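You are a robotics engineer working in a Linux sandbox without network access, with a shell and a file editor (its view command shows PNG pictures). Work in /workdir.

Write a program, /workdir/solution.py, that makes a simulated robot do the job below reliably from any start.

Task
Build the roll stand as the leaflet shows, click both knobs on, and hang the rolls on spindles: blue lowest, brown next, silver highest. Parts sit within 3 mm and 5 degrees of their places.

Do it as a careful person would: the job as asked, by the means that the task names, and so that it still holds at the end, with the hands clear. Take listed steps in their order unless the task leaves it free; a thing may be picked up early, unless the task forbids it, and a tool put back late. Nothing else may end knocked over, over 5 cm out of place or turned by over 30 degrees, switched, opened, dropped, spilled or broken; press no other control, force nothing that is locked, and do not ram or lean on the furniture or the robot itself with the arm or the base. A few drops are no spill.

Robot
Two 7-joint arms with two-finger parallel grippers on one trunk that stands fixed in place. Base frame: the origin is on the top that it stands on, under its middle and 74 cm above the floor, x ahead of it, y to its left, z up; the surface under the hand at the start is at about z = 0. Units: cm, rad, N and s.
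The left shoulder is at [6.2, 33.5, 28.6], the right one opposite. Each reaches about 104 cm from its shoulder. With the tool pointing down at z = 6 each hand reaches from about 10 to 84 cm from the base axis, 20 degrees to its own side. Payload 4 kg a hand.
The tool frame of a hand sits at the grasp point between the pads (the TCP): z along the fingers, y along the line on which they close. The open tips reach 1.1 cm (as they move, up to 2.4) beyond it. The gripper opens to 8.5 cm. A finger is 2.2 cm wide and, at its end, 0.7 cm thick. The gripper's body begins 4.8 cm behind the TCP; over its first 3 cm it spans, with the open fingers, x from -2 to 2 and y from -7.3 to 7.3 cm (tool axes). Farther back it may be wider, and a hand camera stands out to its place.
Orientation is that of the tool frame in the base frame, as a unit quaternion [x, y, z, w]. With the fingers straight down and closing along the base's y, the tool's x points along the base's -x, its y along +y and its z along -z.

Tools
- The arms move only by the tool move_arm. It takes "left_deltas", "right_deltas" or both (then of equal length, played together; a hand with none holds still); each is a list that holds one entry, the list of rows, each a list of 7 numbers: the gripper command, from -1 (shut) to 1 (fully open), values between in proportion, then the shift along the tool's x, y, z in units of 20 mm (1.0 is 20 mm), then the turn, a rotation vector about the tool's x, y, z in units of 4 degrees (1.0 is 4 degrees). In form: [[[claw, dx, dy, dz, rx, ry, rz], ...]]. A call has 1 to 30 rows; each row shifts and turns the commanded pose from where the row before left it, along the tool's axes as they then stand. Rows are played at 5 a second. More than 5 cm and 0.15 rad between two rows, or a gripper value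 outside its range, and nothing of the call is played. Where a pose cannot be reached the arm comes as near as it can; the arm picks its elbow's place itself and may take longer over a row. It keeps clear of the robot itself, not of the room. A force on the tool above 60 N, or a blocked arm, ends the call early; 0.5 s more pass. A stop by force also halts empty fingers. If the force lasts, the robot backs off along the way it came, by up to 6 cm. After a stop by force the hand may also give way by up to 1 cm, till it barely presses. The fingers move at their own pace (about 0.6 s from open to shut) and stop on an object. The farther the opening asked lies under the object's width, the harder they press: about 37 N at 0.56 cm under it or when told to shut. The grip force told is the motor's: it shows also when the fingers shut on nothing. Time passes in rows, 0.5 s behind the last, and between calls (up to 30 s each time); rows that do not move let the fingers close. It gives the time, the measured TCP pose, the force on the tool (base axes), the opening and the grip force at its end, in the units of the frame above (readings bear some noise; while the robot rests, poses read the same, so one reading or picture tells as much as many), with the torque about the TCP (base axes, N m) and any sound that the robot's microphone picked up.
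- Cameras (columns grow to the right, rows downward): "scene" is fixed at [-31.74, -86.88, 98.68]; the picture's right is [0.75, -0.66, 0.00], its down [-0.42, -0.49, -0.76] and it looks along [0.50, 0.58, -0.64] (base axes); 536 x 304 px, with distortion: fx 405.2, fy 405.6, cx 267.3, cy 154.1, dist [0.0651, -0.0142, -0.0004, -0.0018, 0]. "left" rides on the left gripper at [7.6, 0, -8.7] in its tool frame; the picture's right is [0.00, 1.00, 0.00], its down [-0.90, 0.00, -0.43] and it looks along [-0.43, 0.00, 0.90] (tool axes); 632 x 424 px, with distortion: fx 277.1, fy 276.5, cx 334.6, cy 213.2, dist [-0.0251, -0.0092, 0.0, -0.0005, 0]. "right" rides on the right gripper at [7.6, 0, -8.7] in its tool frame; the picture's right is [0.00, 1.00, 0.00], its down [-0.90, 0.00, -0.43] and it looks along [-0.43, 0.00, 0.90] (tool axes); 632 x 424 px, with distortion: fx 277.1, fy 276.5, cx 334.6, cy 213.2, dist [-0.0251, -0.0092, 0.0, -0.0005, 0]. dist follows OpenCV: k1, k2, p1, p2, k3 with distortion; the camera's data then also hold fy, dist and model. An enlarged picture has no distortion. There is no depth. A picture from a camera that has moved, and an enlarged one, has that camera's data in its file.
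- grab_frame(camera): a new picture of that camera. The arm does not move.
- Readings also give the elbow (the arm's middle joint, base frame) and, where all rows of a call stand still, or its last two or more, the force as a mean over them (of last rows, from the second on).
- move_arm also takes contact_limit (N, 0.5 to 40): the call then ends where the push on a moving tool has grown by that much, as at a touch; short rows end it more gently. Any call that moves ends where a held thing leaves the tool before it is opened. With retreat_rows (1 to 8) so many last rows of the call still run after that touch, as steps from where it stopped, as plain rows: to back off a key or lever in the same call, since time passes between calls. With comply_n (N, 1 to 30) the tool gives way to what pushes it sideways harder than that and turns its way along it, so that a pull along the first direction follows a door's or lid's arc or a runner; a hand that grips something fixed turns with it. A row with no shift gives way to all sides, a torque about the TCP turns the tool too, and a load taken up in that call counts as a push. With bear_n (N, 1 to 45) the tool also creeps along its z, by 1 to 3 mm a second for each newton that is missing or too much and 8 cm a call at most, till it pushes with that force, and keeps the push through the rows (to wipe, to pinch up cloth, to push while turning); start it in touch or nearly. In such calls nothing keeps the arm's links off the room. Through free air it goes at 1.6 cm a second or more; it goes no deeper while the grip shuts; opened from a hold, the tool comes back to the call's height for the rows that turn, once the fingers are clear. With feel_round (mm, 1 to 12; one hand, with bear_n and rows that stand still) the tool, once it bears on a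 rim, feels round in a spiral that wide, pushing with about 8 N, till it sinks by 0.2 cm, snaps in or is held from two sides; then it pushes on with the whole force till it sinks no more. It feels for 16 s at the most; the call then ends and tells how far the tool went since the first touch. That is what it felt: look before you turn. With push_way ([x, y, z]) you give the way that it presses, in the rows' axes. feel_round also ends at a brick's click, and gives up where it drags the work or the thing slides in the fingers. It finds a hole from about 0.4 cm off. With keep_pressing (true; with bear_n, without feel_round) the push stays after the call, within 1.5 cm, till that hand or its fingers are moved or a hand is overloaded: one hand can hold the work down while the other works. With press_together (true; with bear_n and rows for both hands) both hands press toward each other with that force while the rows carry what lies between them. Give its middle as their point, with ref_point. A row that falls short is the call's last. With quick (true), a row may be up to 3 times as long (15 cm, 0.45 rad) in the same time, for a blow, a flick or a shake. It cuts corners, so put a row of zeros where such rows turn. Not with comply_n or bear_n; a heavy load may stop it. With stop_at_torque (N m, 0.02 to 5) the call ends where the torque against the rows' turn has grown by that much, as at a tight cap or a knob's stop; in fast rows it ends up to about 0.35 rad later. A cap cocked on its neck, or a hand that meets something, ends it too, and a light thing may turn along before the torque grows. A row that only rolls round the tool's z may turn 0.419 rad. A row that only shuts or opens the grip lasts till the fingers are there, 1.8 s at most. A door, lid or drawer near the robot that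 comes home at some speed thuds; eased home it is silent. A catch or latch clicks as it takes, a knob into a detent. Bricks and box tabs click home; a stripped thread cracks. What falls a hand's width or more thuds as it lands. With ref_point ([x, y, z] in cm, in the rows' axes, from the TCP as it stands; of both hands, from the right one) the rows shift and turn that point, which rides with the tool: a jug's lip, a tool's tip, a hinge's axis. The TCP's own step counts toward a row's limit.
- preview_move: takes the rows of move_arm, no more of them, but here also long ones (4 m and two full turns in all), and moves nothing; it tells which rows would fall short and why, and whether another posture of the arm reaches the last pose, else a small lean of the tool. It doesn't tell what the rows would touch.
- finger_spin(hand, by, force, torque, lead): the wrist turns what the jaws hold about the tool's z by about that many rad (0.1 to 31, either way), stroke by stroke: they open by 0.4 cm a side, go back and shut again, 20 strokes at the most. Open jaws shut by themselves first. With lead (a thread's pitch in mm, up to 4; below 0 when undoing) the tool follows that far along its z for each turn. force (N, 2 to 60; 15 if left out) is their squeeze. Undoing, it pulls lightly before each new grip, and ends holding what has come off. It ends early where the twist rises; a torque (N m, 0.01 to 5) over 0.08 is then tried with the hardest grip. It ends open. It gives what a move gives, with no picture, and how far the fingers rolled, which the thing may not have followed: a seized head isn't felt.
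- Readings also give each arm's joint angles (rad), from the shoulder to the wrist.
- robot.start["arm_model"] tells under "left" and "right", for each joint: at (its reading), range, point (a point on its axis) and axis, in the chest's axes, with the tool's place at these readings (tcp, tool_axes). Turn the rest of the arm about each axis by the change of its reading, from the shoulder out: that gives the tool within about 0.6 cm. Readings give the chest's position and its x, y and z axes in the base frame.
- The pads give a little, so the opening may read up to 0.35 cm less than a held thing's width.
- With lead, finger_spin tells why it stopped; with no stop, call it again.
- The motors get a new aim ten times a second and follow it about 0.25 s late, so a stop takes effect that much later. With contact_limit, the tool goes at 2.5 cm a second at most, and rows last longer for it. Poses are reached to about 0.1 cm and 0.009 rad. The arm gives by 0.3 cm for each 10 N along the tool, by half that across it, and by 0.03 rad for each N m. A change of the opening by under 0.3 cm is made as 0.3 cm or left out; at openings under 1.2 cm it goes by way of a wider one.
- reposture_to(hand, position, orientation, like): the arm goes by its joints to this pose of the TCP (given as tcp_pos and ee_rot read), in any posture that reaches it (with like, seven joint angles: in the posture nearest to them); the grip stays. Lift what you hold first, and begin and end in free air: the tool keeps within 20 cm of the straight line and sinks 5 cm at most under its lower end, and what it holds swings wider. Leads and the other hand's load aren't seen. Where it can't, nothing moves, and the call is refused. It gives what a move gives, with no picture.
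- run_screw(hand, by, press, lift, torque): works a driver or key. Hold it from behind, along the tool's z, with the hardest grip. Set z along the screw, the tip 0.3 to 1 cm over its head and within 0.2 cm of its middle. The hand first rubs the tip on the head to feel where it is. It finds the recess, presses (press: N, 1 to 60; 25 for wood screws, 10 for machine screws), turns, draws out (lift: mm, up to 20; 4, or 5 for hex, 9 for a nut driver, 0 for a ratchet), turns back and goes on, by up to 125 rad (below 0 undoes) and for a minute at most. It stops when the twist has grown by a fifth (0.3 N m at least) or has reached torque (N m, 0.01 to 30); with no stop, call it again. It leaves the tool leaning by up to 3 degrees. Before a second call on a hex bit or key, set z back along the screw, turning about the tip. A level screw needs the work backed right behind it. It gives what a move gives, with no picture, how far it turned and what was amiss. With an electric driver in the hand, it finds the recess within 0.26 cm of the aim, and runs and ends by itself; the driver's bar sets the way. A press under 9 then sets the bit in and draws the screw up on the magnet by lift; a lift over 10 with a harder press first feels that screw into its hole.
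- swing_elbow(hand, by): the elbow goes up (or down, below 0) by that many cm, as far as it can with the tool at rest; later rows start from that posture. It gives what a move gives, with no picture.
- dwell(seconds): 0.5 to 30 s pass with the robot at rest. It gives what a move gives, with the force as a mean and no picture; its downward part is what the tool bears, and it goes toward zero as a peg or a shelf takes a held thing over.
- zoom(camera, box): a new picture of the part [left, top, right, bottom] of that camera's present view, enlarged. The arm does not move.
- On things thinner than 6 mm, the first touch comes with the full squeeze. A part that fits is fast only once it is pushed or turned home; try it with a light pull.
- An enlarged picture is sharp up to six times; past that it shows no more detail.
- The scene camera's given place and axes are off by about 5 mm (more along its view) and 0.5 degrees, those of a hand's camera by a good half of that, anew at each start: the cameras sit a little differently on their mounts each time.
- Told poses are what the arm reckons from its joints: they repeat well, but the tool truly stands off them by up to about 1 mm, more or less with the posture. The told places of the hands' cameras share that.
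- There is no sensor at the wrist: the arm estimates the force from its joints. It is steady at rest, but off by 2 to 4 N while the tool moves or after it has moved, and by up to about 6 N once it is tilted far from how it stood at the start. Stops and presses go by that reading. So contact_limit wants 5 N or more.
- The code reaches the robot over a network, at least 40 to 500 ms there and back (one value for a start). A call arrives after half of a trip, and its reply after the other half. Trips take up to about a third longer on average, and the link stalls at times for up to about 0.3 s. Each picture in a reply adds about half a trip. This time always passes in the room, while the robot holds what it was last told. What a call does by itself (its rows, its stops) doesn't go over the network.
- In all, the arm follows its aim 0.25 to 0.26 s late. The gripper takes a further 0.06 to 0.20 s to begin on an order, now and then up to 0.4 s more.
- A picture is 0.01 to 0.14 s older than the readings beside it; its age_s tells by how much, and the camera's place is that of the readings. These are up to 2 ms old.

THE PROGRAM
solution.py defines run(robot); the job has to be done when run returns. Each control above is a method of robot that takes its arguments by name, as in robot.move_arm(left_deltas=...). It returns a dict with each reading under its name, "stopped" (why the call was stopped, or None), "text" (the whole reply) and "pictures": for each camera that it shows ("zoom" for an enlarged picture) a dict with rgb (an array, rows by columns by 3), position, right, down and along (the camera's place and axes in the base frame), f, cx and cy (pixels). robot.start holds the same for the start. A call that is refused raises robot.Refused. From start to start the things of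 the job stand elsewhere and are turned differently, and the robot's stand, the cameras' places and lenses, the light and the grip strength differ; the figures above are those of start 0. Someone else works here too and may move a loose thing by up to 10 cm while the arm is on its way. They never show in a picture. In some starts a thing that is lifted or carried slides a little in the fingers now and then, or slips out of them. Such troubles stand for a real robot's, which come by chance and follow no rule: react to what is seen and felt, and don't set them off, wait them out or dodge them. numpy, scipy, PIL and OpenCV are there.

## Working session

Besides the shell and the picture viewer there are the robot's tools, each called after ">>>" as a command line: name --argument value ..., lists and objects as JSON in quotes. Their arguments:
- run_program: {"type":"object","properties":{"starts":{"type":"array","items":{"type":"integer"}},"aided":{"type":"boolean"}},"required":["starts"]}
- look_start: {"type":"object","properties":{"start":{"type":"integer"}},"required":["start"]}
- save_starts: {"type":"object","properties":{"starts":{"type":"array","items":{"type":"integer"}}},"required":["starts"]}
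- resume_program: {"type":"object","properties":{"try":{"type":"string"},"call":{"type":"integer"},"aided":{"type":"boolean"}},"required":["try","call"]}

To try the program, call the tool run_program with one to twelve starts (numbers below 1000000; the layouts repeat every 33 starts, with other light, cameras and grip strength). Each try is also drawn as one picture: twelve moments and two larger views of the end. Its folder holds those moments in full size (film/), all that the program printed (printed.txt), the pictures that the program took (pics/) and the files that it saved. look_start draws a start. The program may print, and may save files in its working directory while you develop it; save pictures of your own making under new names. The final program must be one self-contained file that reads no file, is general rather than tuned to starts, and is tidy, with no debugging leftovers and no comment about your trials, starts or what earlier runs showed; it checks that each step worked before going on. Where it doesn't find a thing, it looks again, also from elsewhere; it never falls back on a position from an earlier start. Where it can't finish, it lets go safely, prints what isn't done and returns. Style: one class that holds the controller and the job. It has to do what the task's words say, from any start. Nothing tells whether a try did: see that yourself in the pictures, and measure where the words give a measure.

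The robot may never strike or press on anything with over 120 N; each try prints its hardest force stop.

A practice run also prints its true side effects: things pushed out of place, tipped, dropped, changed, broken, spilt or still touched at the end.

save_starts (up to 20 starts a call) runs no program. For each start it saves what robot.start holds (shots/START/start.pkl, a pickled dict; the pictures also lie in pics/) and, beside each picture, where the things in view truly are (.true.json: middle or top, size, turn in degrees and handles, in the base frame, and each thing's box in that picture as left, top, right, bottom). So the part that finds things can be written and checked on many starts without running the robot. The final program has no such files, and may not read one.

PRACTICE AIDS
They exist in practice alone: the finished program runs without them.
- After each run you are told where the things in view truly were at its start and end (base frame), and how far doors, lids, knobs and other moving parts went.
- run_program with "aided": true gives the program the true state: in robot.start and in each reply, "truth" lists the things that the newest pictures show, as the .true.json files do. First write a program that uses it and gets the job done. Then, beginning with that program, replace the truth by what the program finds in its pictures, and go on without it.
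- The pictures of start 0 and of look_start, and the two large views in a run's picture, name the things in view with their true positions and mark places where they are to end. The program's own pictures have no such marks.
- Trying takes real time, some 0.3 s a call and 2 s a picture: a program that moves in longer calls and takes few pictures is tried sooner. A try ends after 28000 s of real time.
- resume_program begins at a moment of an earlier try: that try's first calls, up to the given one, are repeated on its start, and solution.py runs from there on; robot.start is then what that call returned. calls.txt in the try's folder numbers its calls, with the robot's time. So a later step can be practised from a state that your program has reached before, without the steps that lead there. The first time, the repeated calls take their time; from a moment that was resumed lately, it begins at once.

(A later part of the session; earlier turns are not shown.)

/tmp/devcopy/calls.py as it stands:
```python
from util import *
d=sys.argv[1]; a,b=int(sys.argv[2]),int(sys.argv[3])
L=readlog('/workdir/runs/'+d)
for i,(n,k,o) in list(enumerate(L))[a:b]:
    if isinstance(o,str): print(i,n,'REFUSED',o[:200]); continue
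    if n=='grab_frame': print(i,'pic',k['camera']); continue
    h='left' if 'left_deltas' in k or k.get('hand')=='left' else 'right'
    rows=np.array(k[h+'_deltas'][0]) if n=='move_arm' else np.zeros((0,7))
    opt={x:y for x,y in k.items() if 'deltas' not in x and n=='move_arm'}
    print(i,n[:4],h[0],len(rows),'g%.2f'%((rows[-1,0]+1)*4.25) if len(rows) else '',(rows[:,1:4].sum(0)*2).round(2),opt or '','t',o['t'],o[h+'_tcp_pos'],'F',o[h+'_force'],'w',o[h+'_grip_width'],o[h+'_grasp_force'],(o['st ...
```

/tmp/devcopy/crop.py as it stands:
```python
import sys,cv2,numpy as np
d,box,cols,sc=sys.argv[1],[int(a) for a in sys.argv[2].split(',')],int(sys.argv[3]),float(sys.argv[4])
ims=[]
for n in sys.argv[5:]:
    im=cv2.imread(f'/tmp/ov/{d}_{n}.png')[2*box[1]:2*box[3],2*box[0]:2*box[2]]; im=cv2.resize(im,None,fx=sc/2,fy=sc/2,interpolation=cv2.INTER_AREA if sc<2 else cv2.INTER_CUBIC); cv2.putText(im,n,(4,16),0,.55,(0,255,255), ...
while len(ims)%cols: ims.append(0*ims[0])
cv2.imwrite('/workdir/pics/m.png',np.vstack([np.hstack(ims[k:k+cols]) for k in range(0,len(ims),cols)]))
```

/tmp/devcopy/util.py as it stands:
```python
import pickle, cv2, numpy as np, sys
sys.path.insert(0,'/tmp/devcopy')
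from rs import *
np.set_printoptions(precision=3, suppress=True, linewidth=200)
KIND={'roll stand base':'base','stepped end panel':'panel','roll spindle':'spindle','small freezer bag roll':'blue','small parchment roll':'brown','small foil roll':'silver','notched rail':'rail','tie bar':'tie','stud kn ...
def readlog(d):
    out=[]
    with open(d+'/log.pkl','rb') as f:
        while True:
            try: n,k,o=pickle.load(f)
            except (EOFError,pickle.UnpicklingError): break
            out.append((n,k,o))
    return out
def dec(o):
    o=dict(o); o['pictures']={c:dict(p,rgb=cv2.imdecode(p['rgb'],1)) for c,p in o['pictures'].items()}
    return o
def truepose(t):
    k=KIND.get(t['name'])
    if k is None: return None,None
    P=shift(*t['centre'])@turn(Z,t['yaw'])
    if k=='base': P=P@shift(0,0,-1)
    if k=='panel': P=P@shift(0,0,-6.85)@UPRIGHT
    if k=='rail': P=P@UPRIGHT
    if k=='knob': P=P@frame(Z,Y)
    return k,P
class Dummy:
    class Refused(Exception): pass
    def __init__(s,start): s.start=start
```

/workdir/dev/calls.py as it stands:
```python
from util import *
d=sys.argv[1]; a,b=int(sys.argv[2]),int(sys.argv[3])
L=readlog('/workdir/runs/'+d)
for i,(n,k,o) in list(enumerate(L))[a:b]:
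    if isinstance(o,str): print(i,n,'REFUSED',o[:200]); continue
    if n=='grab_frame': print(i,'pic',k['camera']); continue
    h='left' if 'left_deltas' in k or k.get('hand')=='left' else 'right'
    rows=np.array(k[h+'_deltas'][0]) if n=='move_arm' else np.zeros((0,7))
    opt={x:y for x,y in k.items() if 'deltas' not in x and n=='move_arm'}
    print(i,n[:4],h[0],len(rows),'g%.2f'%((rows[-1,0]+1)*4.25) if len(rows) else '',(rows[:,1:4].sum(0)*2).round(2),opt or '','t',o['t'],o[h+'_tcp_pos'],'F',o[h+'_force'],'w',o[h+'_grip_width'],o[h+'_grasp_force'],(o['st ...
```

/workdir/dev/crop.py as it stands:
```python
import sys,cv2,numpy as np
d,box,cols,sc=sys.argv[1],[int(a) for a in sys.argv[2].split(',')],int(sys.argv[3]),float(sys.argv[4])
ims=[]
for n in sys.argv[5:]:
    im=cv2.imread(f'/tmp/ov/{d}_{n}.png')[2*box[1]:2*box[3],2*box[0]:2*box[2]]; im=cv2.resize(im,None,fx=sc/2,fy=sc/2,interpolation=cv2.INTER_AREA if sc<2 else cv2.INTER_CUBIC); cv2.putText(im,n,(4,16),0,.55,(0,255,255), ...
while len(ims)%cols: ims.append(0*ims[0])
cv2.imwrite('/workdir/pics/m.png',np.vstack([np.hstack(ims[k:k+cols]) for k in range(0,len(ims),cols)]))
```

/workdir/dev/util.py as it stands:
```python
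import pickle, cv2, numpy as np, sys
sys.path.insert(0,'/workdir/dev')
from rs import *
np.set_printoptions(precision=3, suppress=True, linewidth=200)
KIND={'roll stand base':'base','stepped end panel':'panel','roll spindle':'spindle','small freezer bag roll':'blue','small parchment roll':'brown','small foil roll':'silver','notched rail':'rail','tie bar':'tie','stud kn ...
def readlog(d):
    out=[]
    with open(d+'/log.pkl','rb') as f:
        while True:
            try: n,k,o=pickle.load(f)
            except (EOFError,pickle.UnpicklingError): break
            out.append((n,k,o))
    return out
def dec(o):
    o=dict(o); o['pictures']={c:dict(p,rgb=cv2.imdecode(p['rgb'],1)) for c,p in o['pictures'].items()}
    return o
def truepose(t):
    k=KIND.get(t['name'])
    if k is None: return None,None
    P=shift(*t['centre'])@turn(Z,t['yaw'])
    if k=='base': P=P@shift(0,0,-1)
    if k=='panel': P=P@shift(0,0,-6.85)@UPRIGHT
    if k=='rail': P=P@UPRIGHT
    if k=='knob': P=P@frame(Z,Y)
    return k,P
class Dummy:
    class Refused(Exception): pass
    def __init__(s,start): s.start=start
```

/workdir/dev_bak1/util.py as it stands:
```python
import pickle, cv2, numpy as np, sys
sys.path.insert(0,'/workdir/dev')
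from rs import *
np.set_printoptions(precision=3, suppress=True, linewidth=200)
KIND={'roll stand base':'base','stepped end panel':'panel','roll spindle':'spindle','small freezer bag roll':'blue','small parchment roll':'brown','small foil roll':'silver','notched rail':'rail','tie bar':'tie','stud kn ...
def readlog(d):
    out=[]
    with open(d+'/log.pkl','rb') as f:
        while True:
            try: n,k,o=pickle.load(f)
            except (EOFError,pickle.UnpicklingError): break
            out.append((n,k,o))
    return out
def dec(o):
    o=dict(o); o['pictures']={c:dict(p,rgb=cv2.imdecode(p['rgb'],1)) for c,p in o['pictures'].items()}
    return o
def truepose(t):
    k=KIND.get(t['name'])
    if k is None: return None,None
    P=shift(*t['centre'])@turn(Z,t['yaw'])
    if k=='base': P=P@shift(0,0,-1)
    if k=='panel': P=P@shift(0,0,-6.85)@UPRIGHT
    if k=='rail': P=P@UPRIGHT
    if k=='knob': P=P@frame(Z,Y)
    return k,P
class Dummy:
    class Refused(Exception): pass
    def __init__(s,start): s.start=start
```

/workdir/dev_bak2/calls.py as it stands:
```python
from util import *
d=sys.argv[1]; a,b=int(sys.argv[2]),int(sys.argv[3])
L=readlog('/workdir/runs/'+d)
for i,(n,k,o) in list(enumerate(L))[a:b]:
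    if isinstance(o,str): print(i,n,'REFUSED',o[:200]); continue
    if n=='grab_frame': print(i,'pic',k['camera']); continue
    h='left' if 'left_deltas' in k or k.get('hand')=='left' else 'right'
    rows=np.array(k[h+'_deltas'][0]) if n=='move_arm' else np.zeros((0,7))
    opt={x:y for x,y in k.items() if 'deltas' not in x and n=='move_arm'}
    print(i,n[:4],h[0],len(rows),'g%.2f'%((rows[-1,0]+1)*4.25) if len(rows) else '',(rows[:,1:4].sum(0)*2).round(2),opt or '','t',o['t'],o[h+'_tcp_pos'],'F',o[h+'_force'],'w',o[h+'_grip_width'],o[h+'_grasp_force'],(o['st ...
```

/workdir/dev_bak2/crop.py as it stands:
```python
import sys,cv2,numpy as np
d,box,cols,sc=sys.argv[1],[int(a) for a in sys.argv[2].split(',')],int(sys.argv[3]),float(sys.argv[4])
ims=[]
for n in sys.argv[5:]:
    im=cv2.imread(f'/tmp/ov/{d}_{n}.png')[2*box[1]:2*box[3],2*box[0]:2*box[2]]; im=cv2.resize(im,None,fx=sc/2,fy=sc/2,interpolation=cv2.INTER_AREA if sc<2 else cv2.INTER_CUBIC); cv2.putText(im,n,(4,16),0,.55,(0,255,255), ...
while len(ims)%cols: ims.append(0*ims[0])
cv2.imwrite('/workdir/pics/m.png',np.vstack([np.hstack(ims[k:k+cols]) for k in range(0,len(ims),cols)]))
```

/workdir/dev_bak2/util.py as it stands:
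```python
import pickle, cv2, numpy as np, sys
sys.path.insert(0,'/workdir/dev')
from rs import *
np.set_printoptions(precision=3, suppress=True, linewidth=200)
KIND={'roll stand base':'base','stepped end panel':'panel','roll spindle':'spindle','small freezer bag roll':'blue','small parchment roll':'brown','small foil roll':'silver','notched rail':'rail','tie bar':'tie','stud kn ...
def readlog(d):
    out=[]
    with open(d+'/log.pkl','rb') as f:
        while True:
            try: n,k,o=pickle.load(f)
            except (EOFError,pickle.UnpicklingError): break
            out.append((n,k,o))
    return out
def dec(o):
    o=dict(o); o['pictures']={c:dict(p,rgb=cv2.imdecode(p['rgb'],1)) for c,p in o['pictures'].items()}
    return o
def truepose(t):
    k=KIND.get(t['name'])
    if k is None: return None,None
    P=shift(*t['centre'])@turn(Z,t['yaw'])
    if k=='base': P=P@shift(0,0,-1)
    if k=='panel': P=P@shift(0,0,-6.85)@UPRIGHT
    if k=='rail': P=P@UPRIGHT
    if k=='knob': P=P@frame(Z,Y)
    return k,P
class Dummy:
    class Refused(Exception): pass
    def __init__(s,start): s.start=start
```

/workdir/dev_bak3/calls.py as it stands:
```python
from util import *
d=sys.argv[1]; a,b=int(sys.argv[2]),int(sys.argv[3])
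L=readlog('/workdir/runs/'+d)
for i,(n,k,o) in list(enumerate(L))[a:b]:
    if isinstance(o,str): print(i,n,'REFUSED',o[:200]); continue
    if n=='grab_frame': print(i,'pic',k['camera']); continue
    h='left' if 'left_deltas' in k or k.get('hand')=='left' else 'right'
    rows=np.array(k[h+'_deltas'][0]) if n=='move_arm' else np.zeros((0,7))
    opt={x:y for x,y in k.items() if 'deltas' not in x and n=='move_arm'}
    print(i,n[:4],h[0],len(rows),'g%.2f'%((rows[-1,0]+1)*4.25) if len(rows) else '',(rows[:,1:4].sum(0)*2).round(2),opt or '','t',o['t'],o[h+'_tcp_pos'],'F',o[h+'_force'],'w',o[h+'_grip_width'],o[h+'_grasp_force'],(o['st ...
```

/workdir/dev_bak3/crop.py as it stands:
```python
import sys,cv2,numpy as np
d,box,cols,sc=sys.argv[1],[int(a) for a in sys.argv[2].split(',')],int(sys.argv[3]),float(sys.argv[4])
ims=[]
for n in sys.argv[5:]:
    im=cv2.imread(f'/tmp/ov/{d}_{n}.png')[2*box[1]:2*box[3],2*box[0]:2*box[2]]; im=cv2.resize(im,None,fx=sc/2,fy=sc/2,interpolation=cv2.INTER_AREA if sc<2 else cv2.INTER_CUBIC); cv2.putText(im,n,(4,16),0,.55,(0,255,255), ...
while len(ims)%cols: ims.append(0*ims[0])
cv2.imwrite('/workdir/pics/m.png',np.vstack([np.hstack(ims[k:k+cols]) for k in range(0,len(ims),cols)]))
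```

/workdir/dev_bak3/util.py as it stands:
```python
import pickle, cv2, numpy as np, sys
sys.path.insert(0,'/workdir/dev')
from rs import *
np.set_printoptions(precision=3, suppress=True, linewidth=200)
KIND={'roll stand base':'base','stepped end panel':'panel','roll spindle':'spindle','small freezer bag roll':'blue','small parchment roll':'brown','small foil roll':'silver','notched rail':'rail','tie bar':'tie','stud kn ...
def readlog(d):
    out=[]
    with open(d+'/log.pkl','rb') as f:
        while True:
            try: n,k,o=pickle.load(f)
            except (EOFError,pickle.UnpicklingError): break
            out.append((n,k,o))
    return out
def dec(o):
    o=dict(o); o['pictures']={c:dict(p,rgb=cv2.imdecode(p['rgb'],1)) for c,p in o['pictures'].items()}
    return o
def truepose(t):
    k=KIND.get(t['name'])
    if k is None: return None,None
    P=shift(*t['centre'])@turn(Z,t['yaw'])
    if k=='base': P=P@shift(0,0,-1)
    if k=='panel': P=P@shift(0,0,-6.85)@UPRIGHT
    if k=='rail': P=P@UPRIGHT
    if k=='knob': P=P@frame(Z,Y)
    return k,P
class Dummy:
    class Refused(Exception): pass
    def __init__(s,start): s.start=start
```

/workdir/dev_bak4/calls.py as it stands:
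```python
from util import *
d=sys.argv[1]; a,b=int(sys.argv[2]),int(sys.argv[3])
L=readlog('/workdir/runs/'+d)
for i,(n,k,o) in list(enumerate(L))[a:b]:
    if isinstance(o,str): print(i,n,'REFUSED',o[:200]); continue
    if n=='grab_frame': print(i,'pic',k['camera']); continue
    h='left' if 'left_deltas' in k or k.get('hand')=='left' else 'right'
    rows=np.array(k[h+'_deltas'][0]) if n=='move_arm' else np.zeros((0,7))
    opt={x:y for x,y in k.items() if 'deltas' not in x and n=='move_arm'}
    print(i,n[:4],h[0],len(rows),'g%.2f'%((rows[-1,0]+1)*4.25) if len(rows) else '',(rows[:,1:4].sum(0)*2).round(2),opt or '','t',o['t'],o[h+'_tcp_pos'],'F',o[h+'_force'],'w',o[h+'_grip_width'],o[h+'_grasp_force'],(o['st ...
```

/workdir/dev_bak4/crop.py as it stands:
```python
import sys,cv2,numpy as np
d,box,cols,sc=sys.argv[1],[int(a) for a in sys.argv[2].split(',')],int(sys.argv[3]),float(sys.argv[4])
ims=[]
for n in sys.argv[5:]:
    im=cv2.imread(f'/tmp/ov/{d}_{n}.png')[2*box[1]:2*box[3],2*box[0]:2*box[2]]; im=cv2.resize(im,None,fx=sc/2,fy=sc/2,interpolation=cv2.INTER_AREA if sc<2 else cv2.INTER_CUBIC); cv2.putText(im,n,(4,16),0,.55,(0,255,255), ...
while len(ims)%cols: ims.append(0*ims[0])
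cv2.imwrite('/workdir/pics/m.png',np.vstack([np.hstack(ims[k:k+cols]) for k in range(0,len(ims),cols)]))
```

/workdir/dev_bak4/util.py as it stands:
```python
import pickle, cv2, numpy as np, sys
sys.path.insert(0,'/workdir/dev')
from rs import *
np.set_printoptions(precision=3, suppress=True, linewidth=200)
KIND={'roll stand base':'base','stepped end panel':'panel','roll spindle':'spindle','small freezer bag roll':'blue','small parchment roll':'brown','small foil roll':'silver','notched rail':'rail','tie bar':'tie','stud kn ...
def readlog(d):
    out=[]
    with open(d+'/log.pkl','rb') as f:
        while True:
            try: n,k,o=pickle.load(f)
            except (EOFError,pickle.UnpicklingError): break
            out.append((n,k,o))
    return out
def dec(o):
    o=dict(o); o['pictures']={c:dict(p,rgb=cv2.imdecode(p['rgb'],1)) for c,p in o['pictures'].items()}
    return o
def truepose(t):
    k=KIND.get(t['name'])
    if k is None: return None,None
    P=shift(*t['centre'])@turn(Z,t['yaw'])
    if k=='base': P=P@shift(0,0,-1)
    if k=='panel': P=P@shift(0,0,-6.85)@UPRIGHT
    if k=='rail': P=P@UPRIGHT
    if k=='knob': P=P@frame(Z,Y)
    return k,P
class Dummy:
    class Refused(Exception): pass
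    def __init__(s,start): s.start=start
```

```bash
cd /workdir/dev && python3 calls.py 023_start103 349 470 | cut -c1-190; ls -la ../runs/023_start103/film | head -20
```

```text
349 pic left
350 move l 1 g5.70 [0. 0. 0.]  t 759.5 [38.23, -9.66, 24.6] F [-0.1, -0.5, 0.0] w 5.72 0.0  
351 move l 8 g5.70 [  4.04 -11.34  -0.75]  t 762.1 [39.43, 2.47, 24.22] F [0.6, 0.1, 1.4] w 5.72 0.1  
352 move l 7 g5.70 [-8.5  -8.88  9.64]  t 764.4 [32.13, 9.31, 12.12] F [0.4, -0.2, 1.4] w 5.72 0.1  
353 pic left
354 move l 1 g6.32 [0. 0. 0.]  t 766.1 [32.17, 9.28, 12.14] F [0.6, -0.2, 1.7] w 6.32 0.0  
355 move l 14 g6.32 [ 0.  0. -7.] {'contact_limit': 25} t 769.7 [31.96, 11.0, 18.93] F [-0.1, -0.7, -0.6] w 6.32 0.0  
356 move l 9 g6.32 [  1.36 -16.58 -13.24]  t 772.6 [33.91, 28.92, 30.06] F [0.7, -1.3, 0.4] w 6.32 0.1  
357 move r 20 g2.20 [ 42.92 -31.12   2.64]  t 777.6 [31.56, -6.78, 30.55] F [-0.5, -0.1, 0.7] w 2.23 0.0  
358 pic right
359 move r 15 g2.20 [-0.29  7.79 -0.03]  t 781.9 [39.67, -8.93, 30.51] F [-0.7, 1.2, 1.5] w 2.23 0.1  
360 pic right
361 move r 9 g2.20 [-2.75 23.66  0.5 ]  t 786.8 [44.02, -32.06, 30.02] F [-0.9, 0.7, 0.8] w 2.23 0.1  
362 move l 8 g6.32 [-3.28 19.1   4.68]  t 789.5 [35.74, 8.77, 24.7] F [0.0, -0.1, 1.3] w 6.32 0.1  
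363 pic left
364 move l 15 g6.32 [-0.34 -6.3   0.02]  t 793.8 [29.39, 10.62, 24.64] F [0.3, -1.2, -0.1] w 6.32 0.0  
365 pic left
366 repo l 0  [0. 0. 0.]  t 797.6 [30.04, 6.64, 20.14] F [-0.2, -0.2, 1.1] w 6.32 0.0  
367 pic left
368 move l 15 g6.32 [-0.16  2.96 -0.09]  t 802.0 [33.05, 5.96, 20.26] F [-0.2, -0.6, 0.9] w 6.32 0.1  
369 pic left
370 move l 1 g5.70 [0. 0. 0.]  t 820.3 [33.04, 5.97, 20.26] F [-0.3, -0.6, 0.8] w 5.72 0.1  
371 move l 7 g5.70 [16.13  4.57 -5.61]  t 822.6 [47.44, 8.99, 30.1] F [1.2, -0.1, 0.6] w 5.72 0.1  
372 repo l 0  [0. 0. 0.]  t 824.4 [47.43, 8.99, 29.97] F [0.4, 1.7, 0.1] w 5.72 0.0  
373 repo l 0  [0. 0. 0.]  t 829.3 [31.55, 8.64, 10.83] F [0.3, 0.4, 1.0] w 5.72 0.0  
374 pic left
375 move l 2 g5.70 [ 0.05 -0.23  2.31]  t 831.0 [31.75, 7.79, 8.63] F [1.1, 1.6, 1.0] w 5.72 0.0  
376 move l 10 g5.70 [-0.01  0.01  4.95] {'contact_limit': 10} t 833.8 [31.98, 5.51, 4.33] F [-0.6, 1.3, 4.6] w 5.76 0.8  
377 move l 1 g4.40 [0. 0. 0.]  t 835.3 [31.94, 5.51, 4.26] F [0.8, -0.1, 1.1] w 4.45 0.0  
378 move l 1 g3.77 [0. 0. 0.]  t 836.5 [31.95, 5.5, 4.25] F [1.2, -0.5, 0.3] w 4.09 18.1  
379 move l 3 g3.77 [ 0.15  0.92 -1.77]  t 837.9 [32.0, 5.49, 6.24] F [1.2, 0.7, -1.4] w 4.09 17.8  
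380 move l 3 g3.77 [ 0.4   2.28 -4.43]  t 839.3 [31.97, 5.53, 11.26] F [-0.2, 0.7, -1.9] w 4.09 17.7  
381 pic left
382 move r 1 g3.40 [0. 0. 0.]  t 841.3 [43.99, -31.99, 29.99] F [-0.8, 0.9, 0.6] w 3.44 0.1  
383 reposture_to REFUSED it found no way there; nothing moved
384 move l 14 g3.77 [ 0.56  3.19 -6.2 ] {'contact_limit': 25} t 845.7 [32.01, 5.41, 18.27] F [1.0, -1.0, -2.2] w 4.09 17.3  
385 move l 9 g3.77 [21.35  3.56 -4.  ]  t 848.7 [50.35, 4.88, 29.93] F [0.2, 1.5, -1.4] w 4.09 17.0  
386 reposture_to REFUSED it found no way there; nothing moved
387 move l 10 g3.77 [ 16.73 -11.54  -3.31]  t 852.2 [58.46, 20.17, 39.9] F [-0.5, 0.7, -0.4] w 4.09 18.2  
388 move l 11 g3.77 [-26.52  -1.58  -3.84]  t 855.3 [33.97, 16.05, 30.04] F [0.0, 0.0, -1.7] w 4.09 18.0  
389 move r 13 g3.40 [-17.23 -23.05  -3.3 ]  t 858.8 [42.37, -1.96, 42.26] F [-2.6, -0.7, 1.5] w 3.44 0.0  
390 pic left
391 pic right
392 move r 17 g3.40 [2.65 8.91 9.48]  t 865.4 [39.74, -8.95, 30.5] F [-0.7, 0.5, 0.3] w 3.44 0.1  
393 pic right
394 move l 7 g3.77 [  9.99 -12.91   0.07]  t 868.4 [44.03, 28.95, 30.04] F [-1.1, -1.2, -1.2] w 4.09 17.7  
395 move r 15 g3.40 [-0.54 -7.4  -0.03]  t 872.2 [31.68, -6.84, 30.42] F [-0.9, -0.1, 0.0] w 3.44 0.0  
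396 pic right
397 move r 1 g3.40 [0. 0. 0.]  t 875.5 [31.68, -6.81, 30.43] F [-1.0, 0.0, -0.1] w 3.44 0.0  
398 move r 19 g3.40 [-51.09 -18.91  14.26]  t 880.2 [27.43, -55.97, 11.16] F [0.7, 2.0, 1.2] w 3.44 0.0  
399 pic right
400 move r 2 g3.40 [0.02 0.02 1.97]  t 881.9 [27.47, -55.95, 9.25] F [-1.1, -0.1, 0.9] w 3.44 0.1  
401 move r 11 g3.40 [-0.01  0.    5.06] {'contact_limit': 10} t 884.9 [27.46, -55.98, 4.16] F [-1.0, 0.9, 0.7] w 3.44 0.0  
402 move r 1 g0.00 [0. 0. 0.]  t 886.3 [27.44, -55.99, 4.15] F [-0.3, 0.0, 2.5] w 1.57 22.8  
403 move r 3 g0.00 [-0.01  0.01 -2.  ]  t 887.8 [27.46, -55.96, 6.19] F [-0.3, 0.4, -0.6] w 1.57 22.6  
404 move r 3 g0.00 [-0.03  0.01 -5.  ]  t 889.2 [27.43, -55.97, 11.22] F [-0.8, 1.1, -0.5] w 1.57 22.9  
405 pic right
406 move r 8 g0.00 [ -0.29   6.02 -18.96]  t 895.9 [34.03, -56.0, 30.0] F [-0.4, 0.9, 0.0] w 1.57 23.1  
407 move l 15 g3.77 [ 1.43 16.21  3.07]  t 899.7 [34.03, 15.31, 27.4] F [1.2, -0.4, -1.0] w 4.09 18.4  
408 move r 12 g0.00 [32.33 -6.56 -5.65]  t 903.2 [27.63, -23.41, 34.49] F [0.0, 0.7, -0.8] w 1.57 22.9  
409 move r 5 g0.00 [0.03 0.15 8.  ]  t 905.0 [27.76, -23.52, 26.46] F [0.2, 0.0, -0.2] w 1.57 22.5  
410 move r 8 g0.00 [21.59  0.11 -0.33]  t 907.7 [27.91, -1.9, 26.57] F [-0.3, 0.8, 0.0] w 1.57 23.4  
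411 pic left
412 pic right
413 pic left
414 pic right
415 move r 11 g0.00 [-21.49   6.22  -0.22]  t 913.4 [34.13, -23.4, 27.07] F [-0.3, 1.1, 0.8] w 1.57 22.6  
416 pic left
417 move r 7 g0.00 [ 3.01 -0.06  0.06] {'contact_limit': 7} t 916.1 [34.06, -20.43, 26.96] F [0.2, -0.1, 0.3] w 1.57 22.6  
418 pic left
419 move r 24 g0.00 [23.03 -0.08  0.02] {'contact_limit': 8} t 925.1 [34.15, -2.1, 26.79] F [-0.9, -0.2, 0.1] w 1.57 23.1 stopped in row 21 (right hand): the force on the tool changed by as 
420 move r 22 g0.00 [-21.01  -0.02  -0.83]  t 930.4 [34.06, -23.22, 28.27] F [-1.0, 0.3, 0.3] w 1.57 22.9  
421 move l 7 g3.77 [-13.22  -9.97  -3.25]  t 932.8 [43.98, 29.04, 29.97] F [-0.7, -1.7, -1.6] w 4.09 17.7  
422 move r 7 g0.00 [16.63  1.24 -1.65]  t 935.1 [31.63, -6.82, 30.48] F [-1.6, 0.9, 0.3] w 1.57 22.6  
423 pic right
424 repo l 0  [0. 0. 0.]  t 938.1 [21.97, 29.0, 30.02] F [1.2, -0.6, -1.0] w 4.09 18.1  
425 move r 9 g0.00 [ 2.54  4.54 -5.45]  t 941.5 [36.0, -3.7, 35.98] F [-0.6, 0.6, -1.2] w 1.57 22.7  
426 move r 9 g0.00 [-2.4   6.08  5.38]  t 944.1 [39.75, -9.05, 30.51] F [-0.4, 0.1, -0.5] w 1.57 23.0  
427 pic right
428 move r 11 g0.00 [-25.05  16.9   -0.04]  t 953.4 [22.01, -32.03, 29.88] F [-0.5, 0.1, -0.4] w 1.57 22.7  
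429 move l 8 g3.77 [ 13.55 -12.04   3.21]  t 956.0 [34.02, 15.2, 27.35] F [0.2, -0.2, -0.3] w 4.09 18.4  
430 move r 15 g0.00 [ 9.86 -1.88 -4.54]  t 960.0 [27.8, -23.43, 34.51] F [-0.3, 1.0, -0.5] w 1.57 22.8  
431 move r 5 g0.00 [-0.04 -0.02  7.99]  t 961.8 [27.77, -23.57, 26.51] F [-0.2, -0.2, 0.3] w 1.57 23.1  
432 move r 8 g0.00 [21.58  0.04 -0.13]  t 964.4 [27.84, -1.9, 26.62] F [-0.1, 0.5, 0.0] w 1.57 23.0  
433 pic left
434 pic right
435 pic left
436 pic right
437 move r 11 g0.00 [-21.47   6.17  -0.35]  t 969.8 [34.05, -23.51, 26.76] F [-0.2, 0.7, 0.4] w 1.57 23.0  
438 move r 1 g0.00 [ 0.13 -0.01 -0.04]  t 970.8 [34.06, -23.33, 26.86] F [-1.4, 0.6, 0.0] w 1.57 22.9  
439 pic left
440 move r 6 g0.00 [ 2.95 -0.04  0.15] {'contact_limit': 7} t 973.3 [34.02, -20.34, 26.77] F [-0.4, 0.7, -0.3] w 1.57 23.2  
441 pic left
442 move r 23 g0.00 [22.95 -0.01  0.75] {'contact_limit': 8} t 982.4 [33.98, -2.15, 26.62] F [-1.5, 0.7, -0.3] w 1.51 23.1 stopped in row 20 (right hand): the force on the tool changed by as
443 move r 21 g0.00 [-20.94   0.17  -1.2 ]  t 987.4 [34.11, -23.16, 27.59] F [-0.9, 0.5, -1.4] w 1.51 22.8  
444 move r 15 g0.00 [-24.82   4.02  -2.19]  t 991.5 [22.04, -43.97, 30.05] F [-0.1, 1.6, 0.1] w 1.51 23.0  
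445 move l 15 g3.77 [2.78 3.21 7.49]  t 995.6 [30.84, 10.41, 20.53] F [-0.1, -0.5, -0.5] w 4.09 17.5  
446 move l 5 g3.77 [ 0.   -0.18 10.  ]  t 997.4 [31.94, 5.64, 11.72] F [2.1, -0.1, 0.0] w 4.09 17.4  
447 move l 30 g3.77 [-1.   -3.45  6.49] {'contact_limit': 8} t 1004.2 [31.97, 5.6, 4.39] F [1.0, -1.0, 3.7] w 4.09 17.8  
448 move l 1 g4.70 [0. 0. 0.]  t 1006.3 [31.96, 5.6, 4.37] F [1.4, -0.7, 0.6] w 4.72 0.1  
449 move l 3 g4.70 [ 0.  -0.  -2.5]  t 1007.7 [31.72, 6.77, 6.51] F [1.0, -1.1, -0.4] w 4.72 0.0  
450 move l 2 g4.70 [ 0.01  0.06 -4.55]  t 1009.1 [31.28, 8.79, 10.61] F [0.0, 1.2, 0.1] w 4.72 0.0  
451 move l 13 g4.70 [ 11.79 -13.27 -22.12]  t 1013.0 [44.19, 28.94, 29.87] F [1.6, -0.7, -0.5] w 4.72 0.1  
452 move r 15 g0.00 [-3.08 10.49 10.72]  t 1017.1 [27.45, -55.99, 19.21] F [-0.4, 0.6, 0.2] w 1.51 23.0  
453 move r 5 g0.00 [-0.26 -0.04  8.03]  t 1019.0 [27.41, -55.93, 11.12] F [-0.1, 0.0, -0.2] w 1.51 23.2  
454 move r 30 g0.00 [-0.29  0.03  7.34] {'contact_limit': 8} t 1025.8 [27.43, -56.04, 4.1] F [-0.6, -0.6, 6.2] w 1.51 22.6  
455 move r 1 g2.20 [0. 0. 0.]  t 1027.5 [27.42, -56.04, 4.1] F [-1.5, -0.4, 1.9] w 2.23 0.1  
456 move r 3 g2.20 [ 0.   0.  -2.5]  t 1028.9 [27.4, -56.08, 6.44] F [-0.3, -0.2, -0.5] w 2.23 0.0  
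457 move r 2 g2.20 [-0.08 -0.01 -4.66]  t 1030.1 [27.36, -56.33, 11.11] F [-1.2, 1.0, -0.3] w 2.23 0.0  
total 2596
drwxr-xr-x 2 agent agent   4096 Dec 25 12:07 .
drwxr-xr-x 4 agent agent   4096 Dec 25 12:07 ..
-rw-r--r-- 1 agent agent 242260 Jan  1  1970 00_0s.png
-rw-r--r-- 1 agent agent 216019 Jan  1  1970 01_37s.png
-rw-r--r-- 1 agent agent 215945 Jan  1  1970 02_85s.png
-rw-r--r-- 1 agent agent 216409 Jan  1  1970 03_151s.png
-rw-r--r-- 1 agent agent 215677 Jan  1  1970 04_194s.png
-rw-r--r-- 1 agent agent 215459 Jan  1  1970 05_241s.png
-rw-r--r-- 1 agent agent 213506 Jan  1  1970 06_302s.png
-rw-r--r-- 1 agent agent 215164 Jan  1  1970 07_381s.png
-rw-r--r-- 1 agent agent 213744 Jan  1  1970 08_501s.png
-rw-r--r-- 1 agent agent 214192 Jan  1  1970 09_666s.png
-rw-r--r-- 1 agent agent 212800 Jan  1  1970 10_846s.png
-rw-r--r-- 1 agent agent 235020 Jan  1  1970 11_1030s.png
```

```bash
cd /workdir/dev && (time OMP_NUM_THREADS=1 python3 replay.py 023_start103 340) 2>&1 | tail -8; ls /tmp/ov | grep 023_start103 | tr '\n' ' '
```

```text
Trouble: the spindle does not go into the roll.
Giving up: the blue could not be put in its place. Not in place: blue.
1798200784 0 1030.1


real	3m53.063s
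user	3m51.663s
sys	0m0.279s
023_start103_340.png 023_start103_343.png 023_start103_347.png 023_start103_349.png 023_start103_353.png 023_start103_358.png 023_start103_360.png 023_start103_363.png 023_start103_365.png 023_start103_367.png 023_start103_369.png 023_start103_374.png 023_start103_381.png 023_start103_390.png 023_start103_391.png 023_start103_393.png 023_start103_396.png 023_start103_399.png 023_start103_405.png 023_start103_411.png 023_start103_412.png 023_start103_413.png 023_start103_414.png 023_start103_416.png 023_start103_418.png 023_start103_423.png 023_start103_427.png 023_start103_433.png 023_start103_434.png 023_start103_435.png 023_start103_436.png 023_start103_439.png 023_start103_441.png 
```

```bash
cd /workdir/dev && python3 crop.py 023_start103 0,0,632,424 3 1 353 374 381 413 414 418 435 436 441
```

```text
(no output)
```

View /workdir/pics/m.png

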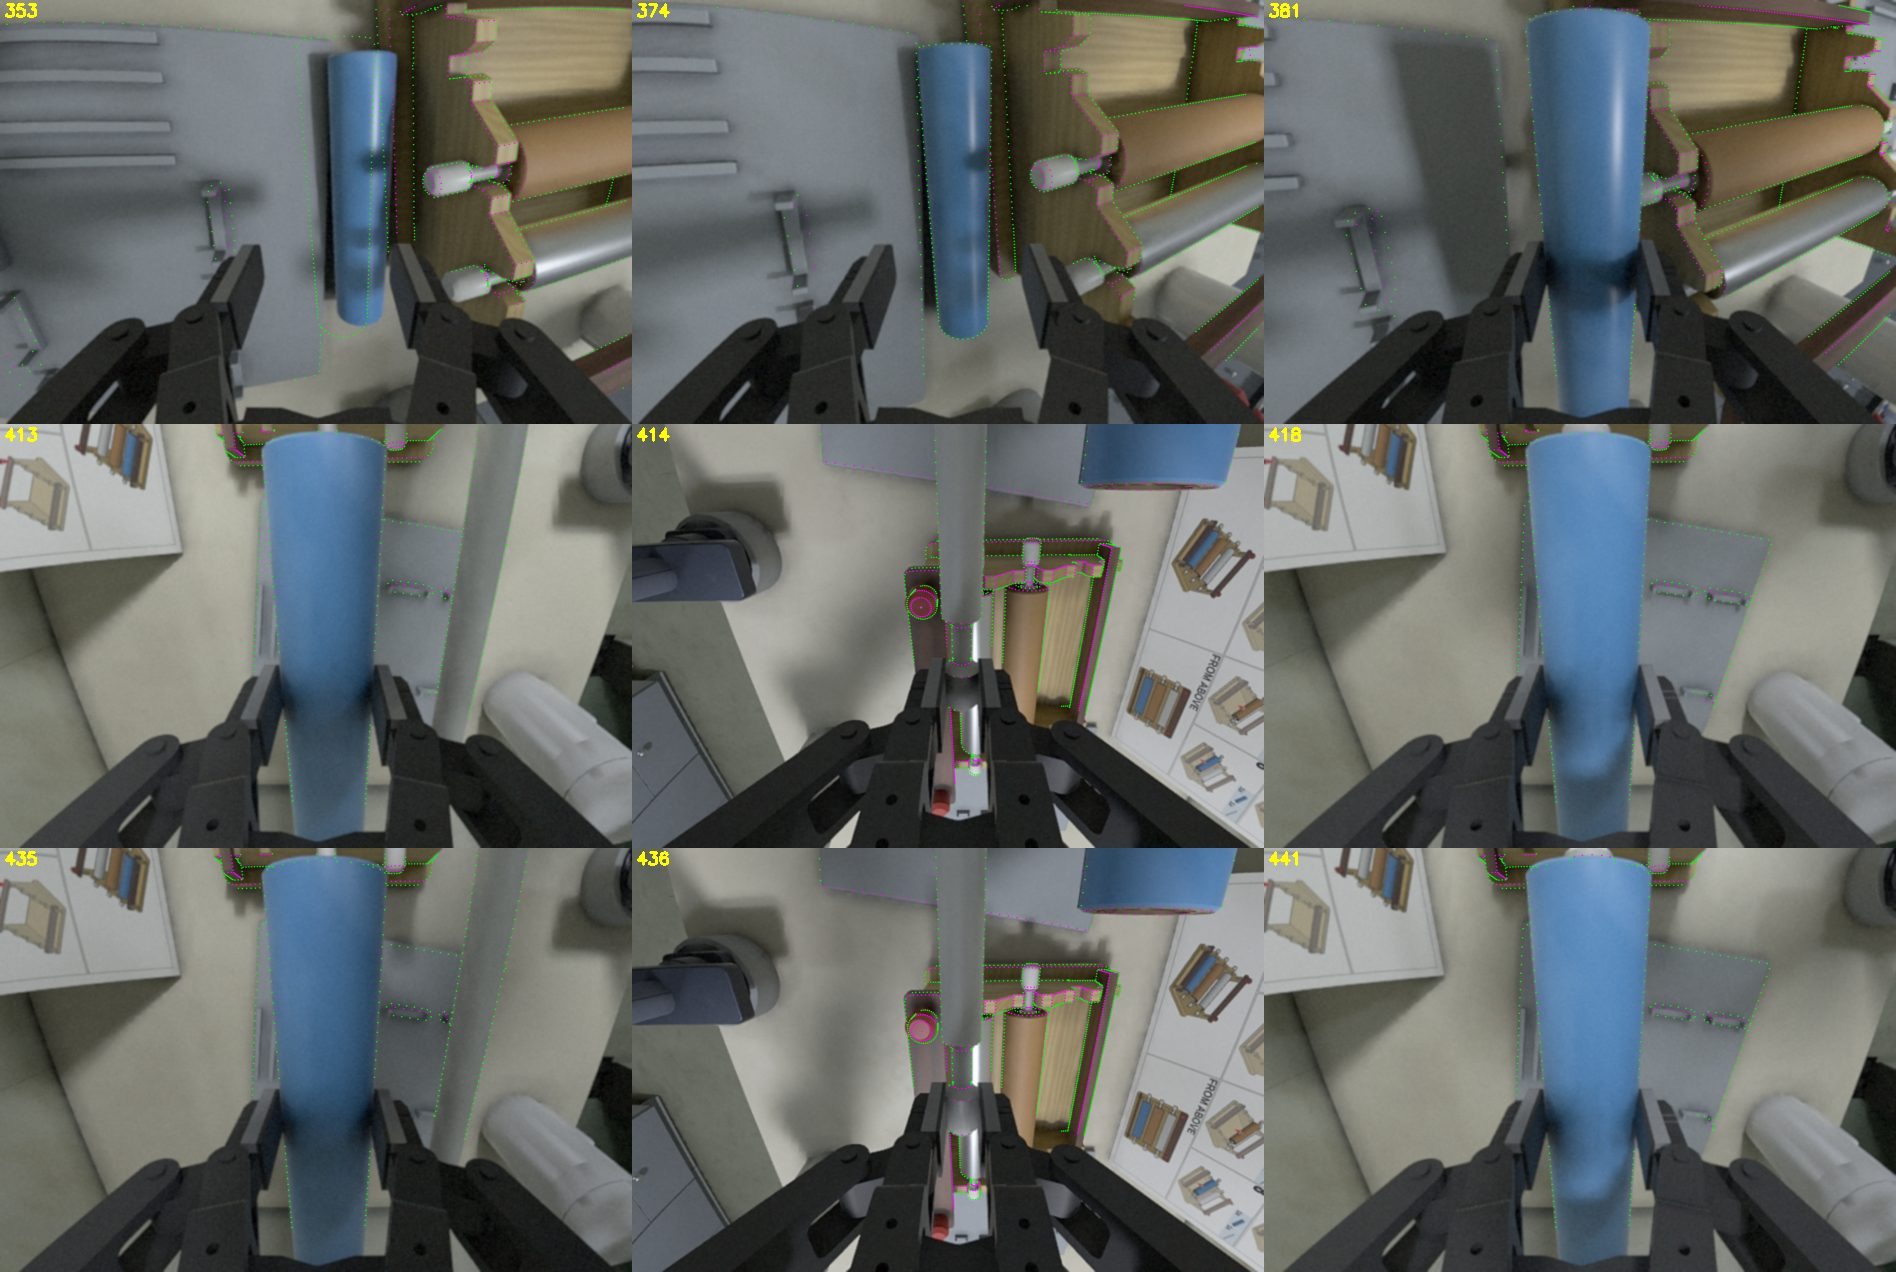

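```bash
cd /workdir/dev && cat > /tmp/q.py <<'E'
import sys; sys.path.insert(0,'/workdir/dev')
from util import *
from scipy.spatial.transform import Rotation as R
L=readlog('/workdir/runs/'+sys.argv[1])
for i in map(int,sys.argv[2:]):
    n,k,o=L[i]
    print(i,n)
    for h in ('left','right'):
        print('  ',h,o[h+'_tcp_pos'],R.from_quat(o[h+'_ee_rot']).as_euler('ZYX',degrees=True).round(1),o[h+'_force'],o[h+'_ft_torque'],o[h+'_grip_width'],o[h+'_joint angles'])
    if o['stopped']: print(o['stopped'])
E
python3 /tmp/q.py 023_start103 415 417 419 420 440 442 443; grep -n "does not go into the roll" -B6 -A8 ../runs/023_start122/verbose.txt | cut -c1-160
```

```text
415 move_arm
   left [34.04, 15.31, 27.4] [-89.9  -4.1 180. ] [1.1, -0.6, -0.8] [0.17, 0.21, 0.18] 4.09 [0.559, 0.072, 0.061, 1.901, -0.073, 1.136, 1.101]
   right [34.13, -23.4, 27.07] [  90.     0.8 -179.8] [-0.3, 1.1, 0.8] [-0.14, -0.03, 0.03] 1.57 [-0.674, 0.108, -1.086, 1.932, 0.115, 1.171, 1.115]
417 move_arm
   left [34.04, 15.31, 27.39] [-89.9  -4.1 180. ] [1.1, -0.5, -0.9] [0.16, 0.21, 0.18] 4.09 [0.559, 0.072, 0.061, 1.901, -0.073, 1.136, 1.101]
   right [34.06, -20.43, 26.96] [ 89.8   0.5 180. ] [0.2, -0.1, 0.3] [-0.01, -0.04, 0.0] 1.57 [-0.585, 0.161, -1.131, 1.911, 0.164, 1.171, 0.963]
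419 move_arm
   left [34.04, 15.6, 27.37] [-89.8  -5.4 179.9] [0.6, 0.9, -1.2] [-0.07, -0.02, 0.08] 4.09 [0.539, 0.063, 0.073, 1.913, -0.101, 1.126, 1.141]
   right [34.15, -2.1, 26.79] [  90.    -0.3 -179.7] [-0.9, -0.2, 0.1] [0.04, -0.19, 0.0] 1.57 [0.155, 0.471, -1.0, 1.609, 0.403, 1.285, 0.351]
stopped in row 21 (right hand): the force on the tool changed by as much as was asked (hand on the other arm); the commanded pose now lies on the row's line, as far along as the tool got
420 move_arm
   left [34.05, 15.57, 27.38] [-89.8  -5.4 179.9] [-0.5, -0.7, -1.9] [0.14, -0.05, 0.0] 4.09 [0.541, 0.063, 0.072, 1.913, -0.098, 1.127, 1.138]
   right [34.06, -23.22, 28.27] [ 89.6   2.8 180. ] [-1.0, 0.3, 0.3] [0.03, -0.04, -0.06] 1.57 [-0.644, 0.101, -1.096, 1.895, 0.143, 1.225, 1.065]
440 move_arm
   left [34.01, 15.24, 27.37] [-89.7  -3.7 179.7] [0.2, -0.3, -0.4] [-0.13, 0.07, -0.03] 4.09 [0.353, 0.086, -0.166, 1.888, -0.049, 1.141, 1.07]
   right [34.02, -20.34, 26.77] [ 90.2  -1.7 179.8] [-0.4, 0.7, -0.3] [-0.02, -0.11, 0.02] 1.57 [0.112, 0.049, -0.295, 1.948, -0.012, 1.133, 1.171]
442 move_arm
   left [34.07, 15.51, 27.28] [-89.7  -4.6 179.7] [-1.1, -0.5, -1.6] [-0.01, -0.18, 0.11] 4.09 [0.337, 0.079, -0.159, 1.901, -0.066, 1.131, 1.1]
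   right [33.98, -2.15, 26.62] [ 89.8  -1.9 179.8] [-1.5, 0.7, -0.3] [0.01, -0.14, -0.06] 1.51 [0.457, 0.318, -0.48, 1.655, 0.138, 1.178, 0.604]
stopped in row 20 (right hand): the force on the tool changed by as much as was asked (hand on the other arm); the commanded pose now lies on the row's line, as far along as the tool got
443 move_arm
   left [34.05, 15.51, 27.28] [-89.7  -4.5 179.7] [-0.1, -1.6, -0.5] [0.2, -0.06, 0.05] 4.09 [0.339, 0.079, -0.159, 1.901, -0.065, 1.131, 1.096]
   right [34.11, -23.16, 27.59] [ 89.9  -0.6 179.9] [-0.9, 0.5, -1.4] [-0.01, -0.18, 0.05] 1.51 [0.024, 0.024, -0.304, 1.944, -0.002, 1.169, 1.243]
97-spindle left 4.16 428.9
98- pick spindle 3 left [-0.02  0.04 -0.01 -0.    0.09  0.01] 0.56 31
99-  hand [ 0.02  0.02 -0.1   0.31  0.12] 0.41
100-  hand [-0.06  0.06  0.21 -0.75  0.08] 0.45 [-0.09  0.01  0.04  0.23  0.12] 0.36
101-  hand [ 0.   -0.   -0.   -0.12  0.01] 0.46 [ 0.01  0.03 -0.01  0.19 -0.31] 0.35
102-  begun 0.43 0.43 None
103:Trouble: the spindle does not go into the roll.
104-stand 0.28 [ 0.1  -0.06  0.16 -0.3   0.08  0.13]
105-  hand [0.02 0.   0.03 0.51 0.01] 0.46 [ 0.03 -0.02 -0.04 -0.87  0.16] 0.36
106-  hand [ 0.   -0.   -0.    0.01  0.  ] 0.47 [-0.02 -0.    0.04  0.1   0.03] 0.36
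107-  begun 0.45 0.45 None
108-  hand [ 0.01 -0.02  0.02 -0.03  0.2 ] 0.52 [ 0.04  0.06 -0.05 -0.51  0.09] 0.20
109-  thread [-0.32  0.05  0.1   0.   -1.25  0.3 ] [-0.7, 7.1, -2.5]
110-  hang 45.0 0.3 556.9
111-  hand [-0.02  0.02  0.09  1.09 -0.1 ] 0.36 [-0.01  0.    0.1   0.37 -0.13] 0.30
```

```bash
cd /workdir/dev && cat > /tmp/q2.py <<'E'
import sys,glob; sys.path.insert(0,'/workdir/dev')
from util import *
import re,collections
for d in sorted(glob.glob('/workdir/runs/02[0-9]_*')+glob.glob('/workdir/runs/01[7-9]_*')):
    try: L=readlog(d)
    except Exception as e: continue
    out=[]
    for i,(n,k,o) in enumerate(L):
        if isinstance(o,str): out.append((i,'REFUSED',o[:40])); continue
        if o.get('stopped'):
            m=re.search(r'\((?!left|right)([^)]*)\)',o['stopped'])
            out.append((i,m.group(1) if m else o['stopped'][25:70]))
    c=collections.defaultdict(list)
    for x in out: c[x[1]].append(x[0])
    print(d[14:],{k:(v if len(v)<4 else len(v)) for k,v in c.items()})
E
python3 /tmp/q2.py | cut -c1-420
```

```text
017_start71 {}
018_start71 {'and): the held thing left the tool; the comma': [18]}
019_start71 {'and): the force on the tool changed by as muc': [54, 117]}
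020_start104 {'nd): the force on the tool changed by as much': 21, 'nd): it sank and bears again, or is held from': [38], 'nd): the held thing left the tool; the comman': [386]}
020_start34 {'nd): the force on the tool changed by as much': [40, 63], 'nd): it sank and bears again, or is held from': [64], 'hand): the force on the tool changed by as mu': [129], 'and): it sank and bears again, or is held fro': [130], 'and): the force on the tool changed by as muc': [167, 170, 172]}
021_start36 {}
021_start40 {}
021_start41 {}
021_start53 {}
021_start80 {}
021_start83 {}
021_start92 {}
021_start94 {}
022_start113 {'nd): the force on the tool changed by as much': 4, 'nd): it sank and bears again, or is held from': [108], 'hand): the force on the tool changed by as mu': [155], 'and): the force on the tool changed by as muc': [213, 217, 221]}
022_start116 {'nd): the force on the tool changed by as much': 21, 'nd): it sank and bears again, or is held from': [149, 171], 'hand): the force on the tool changed by as mu': [197], 'and): the force on the tool changed by as muc': [220], 'and): it sank and bears again, or is held fro': [221]}
023_start102 {'and): the force on the tool changed by as muc': [62], 'nd): the force on the tool changed by as much': [93, 117], 'hand): the force on the tool changed by as mu': [139], 'and): the held thing left the tool; the comma': [178]}
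023_start103 {'nd): the force on the tool changed by as much': 7, 'nd): it sank and bears again, or is held from': [66], 'hand): the force on the tool changed by as mu': [112, 136], 'and): the force on the tool changed by as muc': 4, 'REFUSED': [383, 386], 'hand on the other arm': [419, 442]}
023_start111 {'nd): the force on the tool changed by as much': 10, 'and): the force on the tool changed by as muc': 4, 'REFUSED': [333]}
023_start118 {'nd): the force on the tool changed by as much': 7, 'nd): it sank and bears again, or is held from': [57], 'hand): the force on the tool changed by as mu': [106, 130], 'and): the force on the tool changed by as muc': 9}
023_start122 {'nd): the force on the tool changed by as much': [57, 81], 'nd): it sank and bears again, or is held from': [58, 82], 'hand): the force on the tool changed by as mu': [106, 132], 'hand on the other arm': [235]}
023_start129 {'nd): the force on the tool changed by as much': 10, 'hand): the force on the tool changed by as mu': [114, 136], 'and): the force on the tool changed by as muc': [162, 164]}
```

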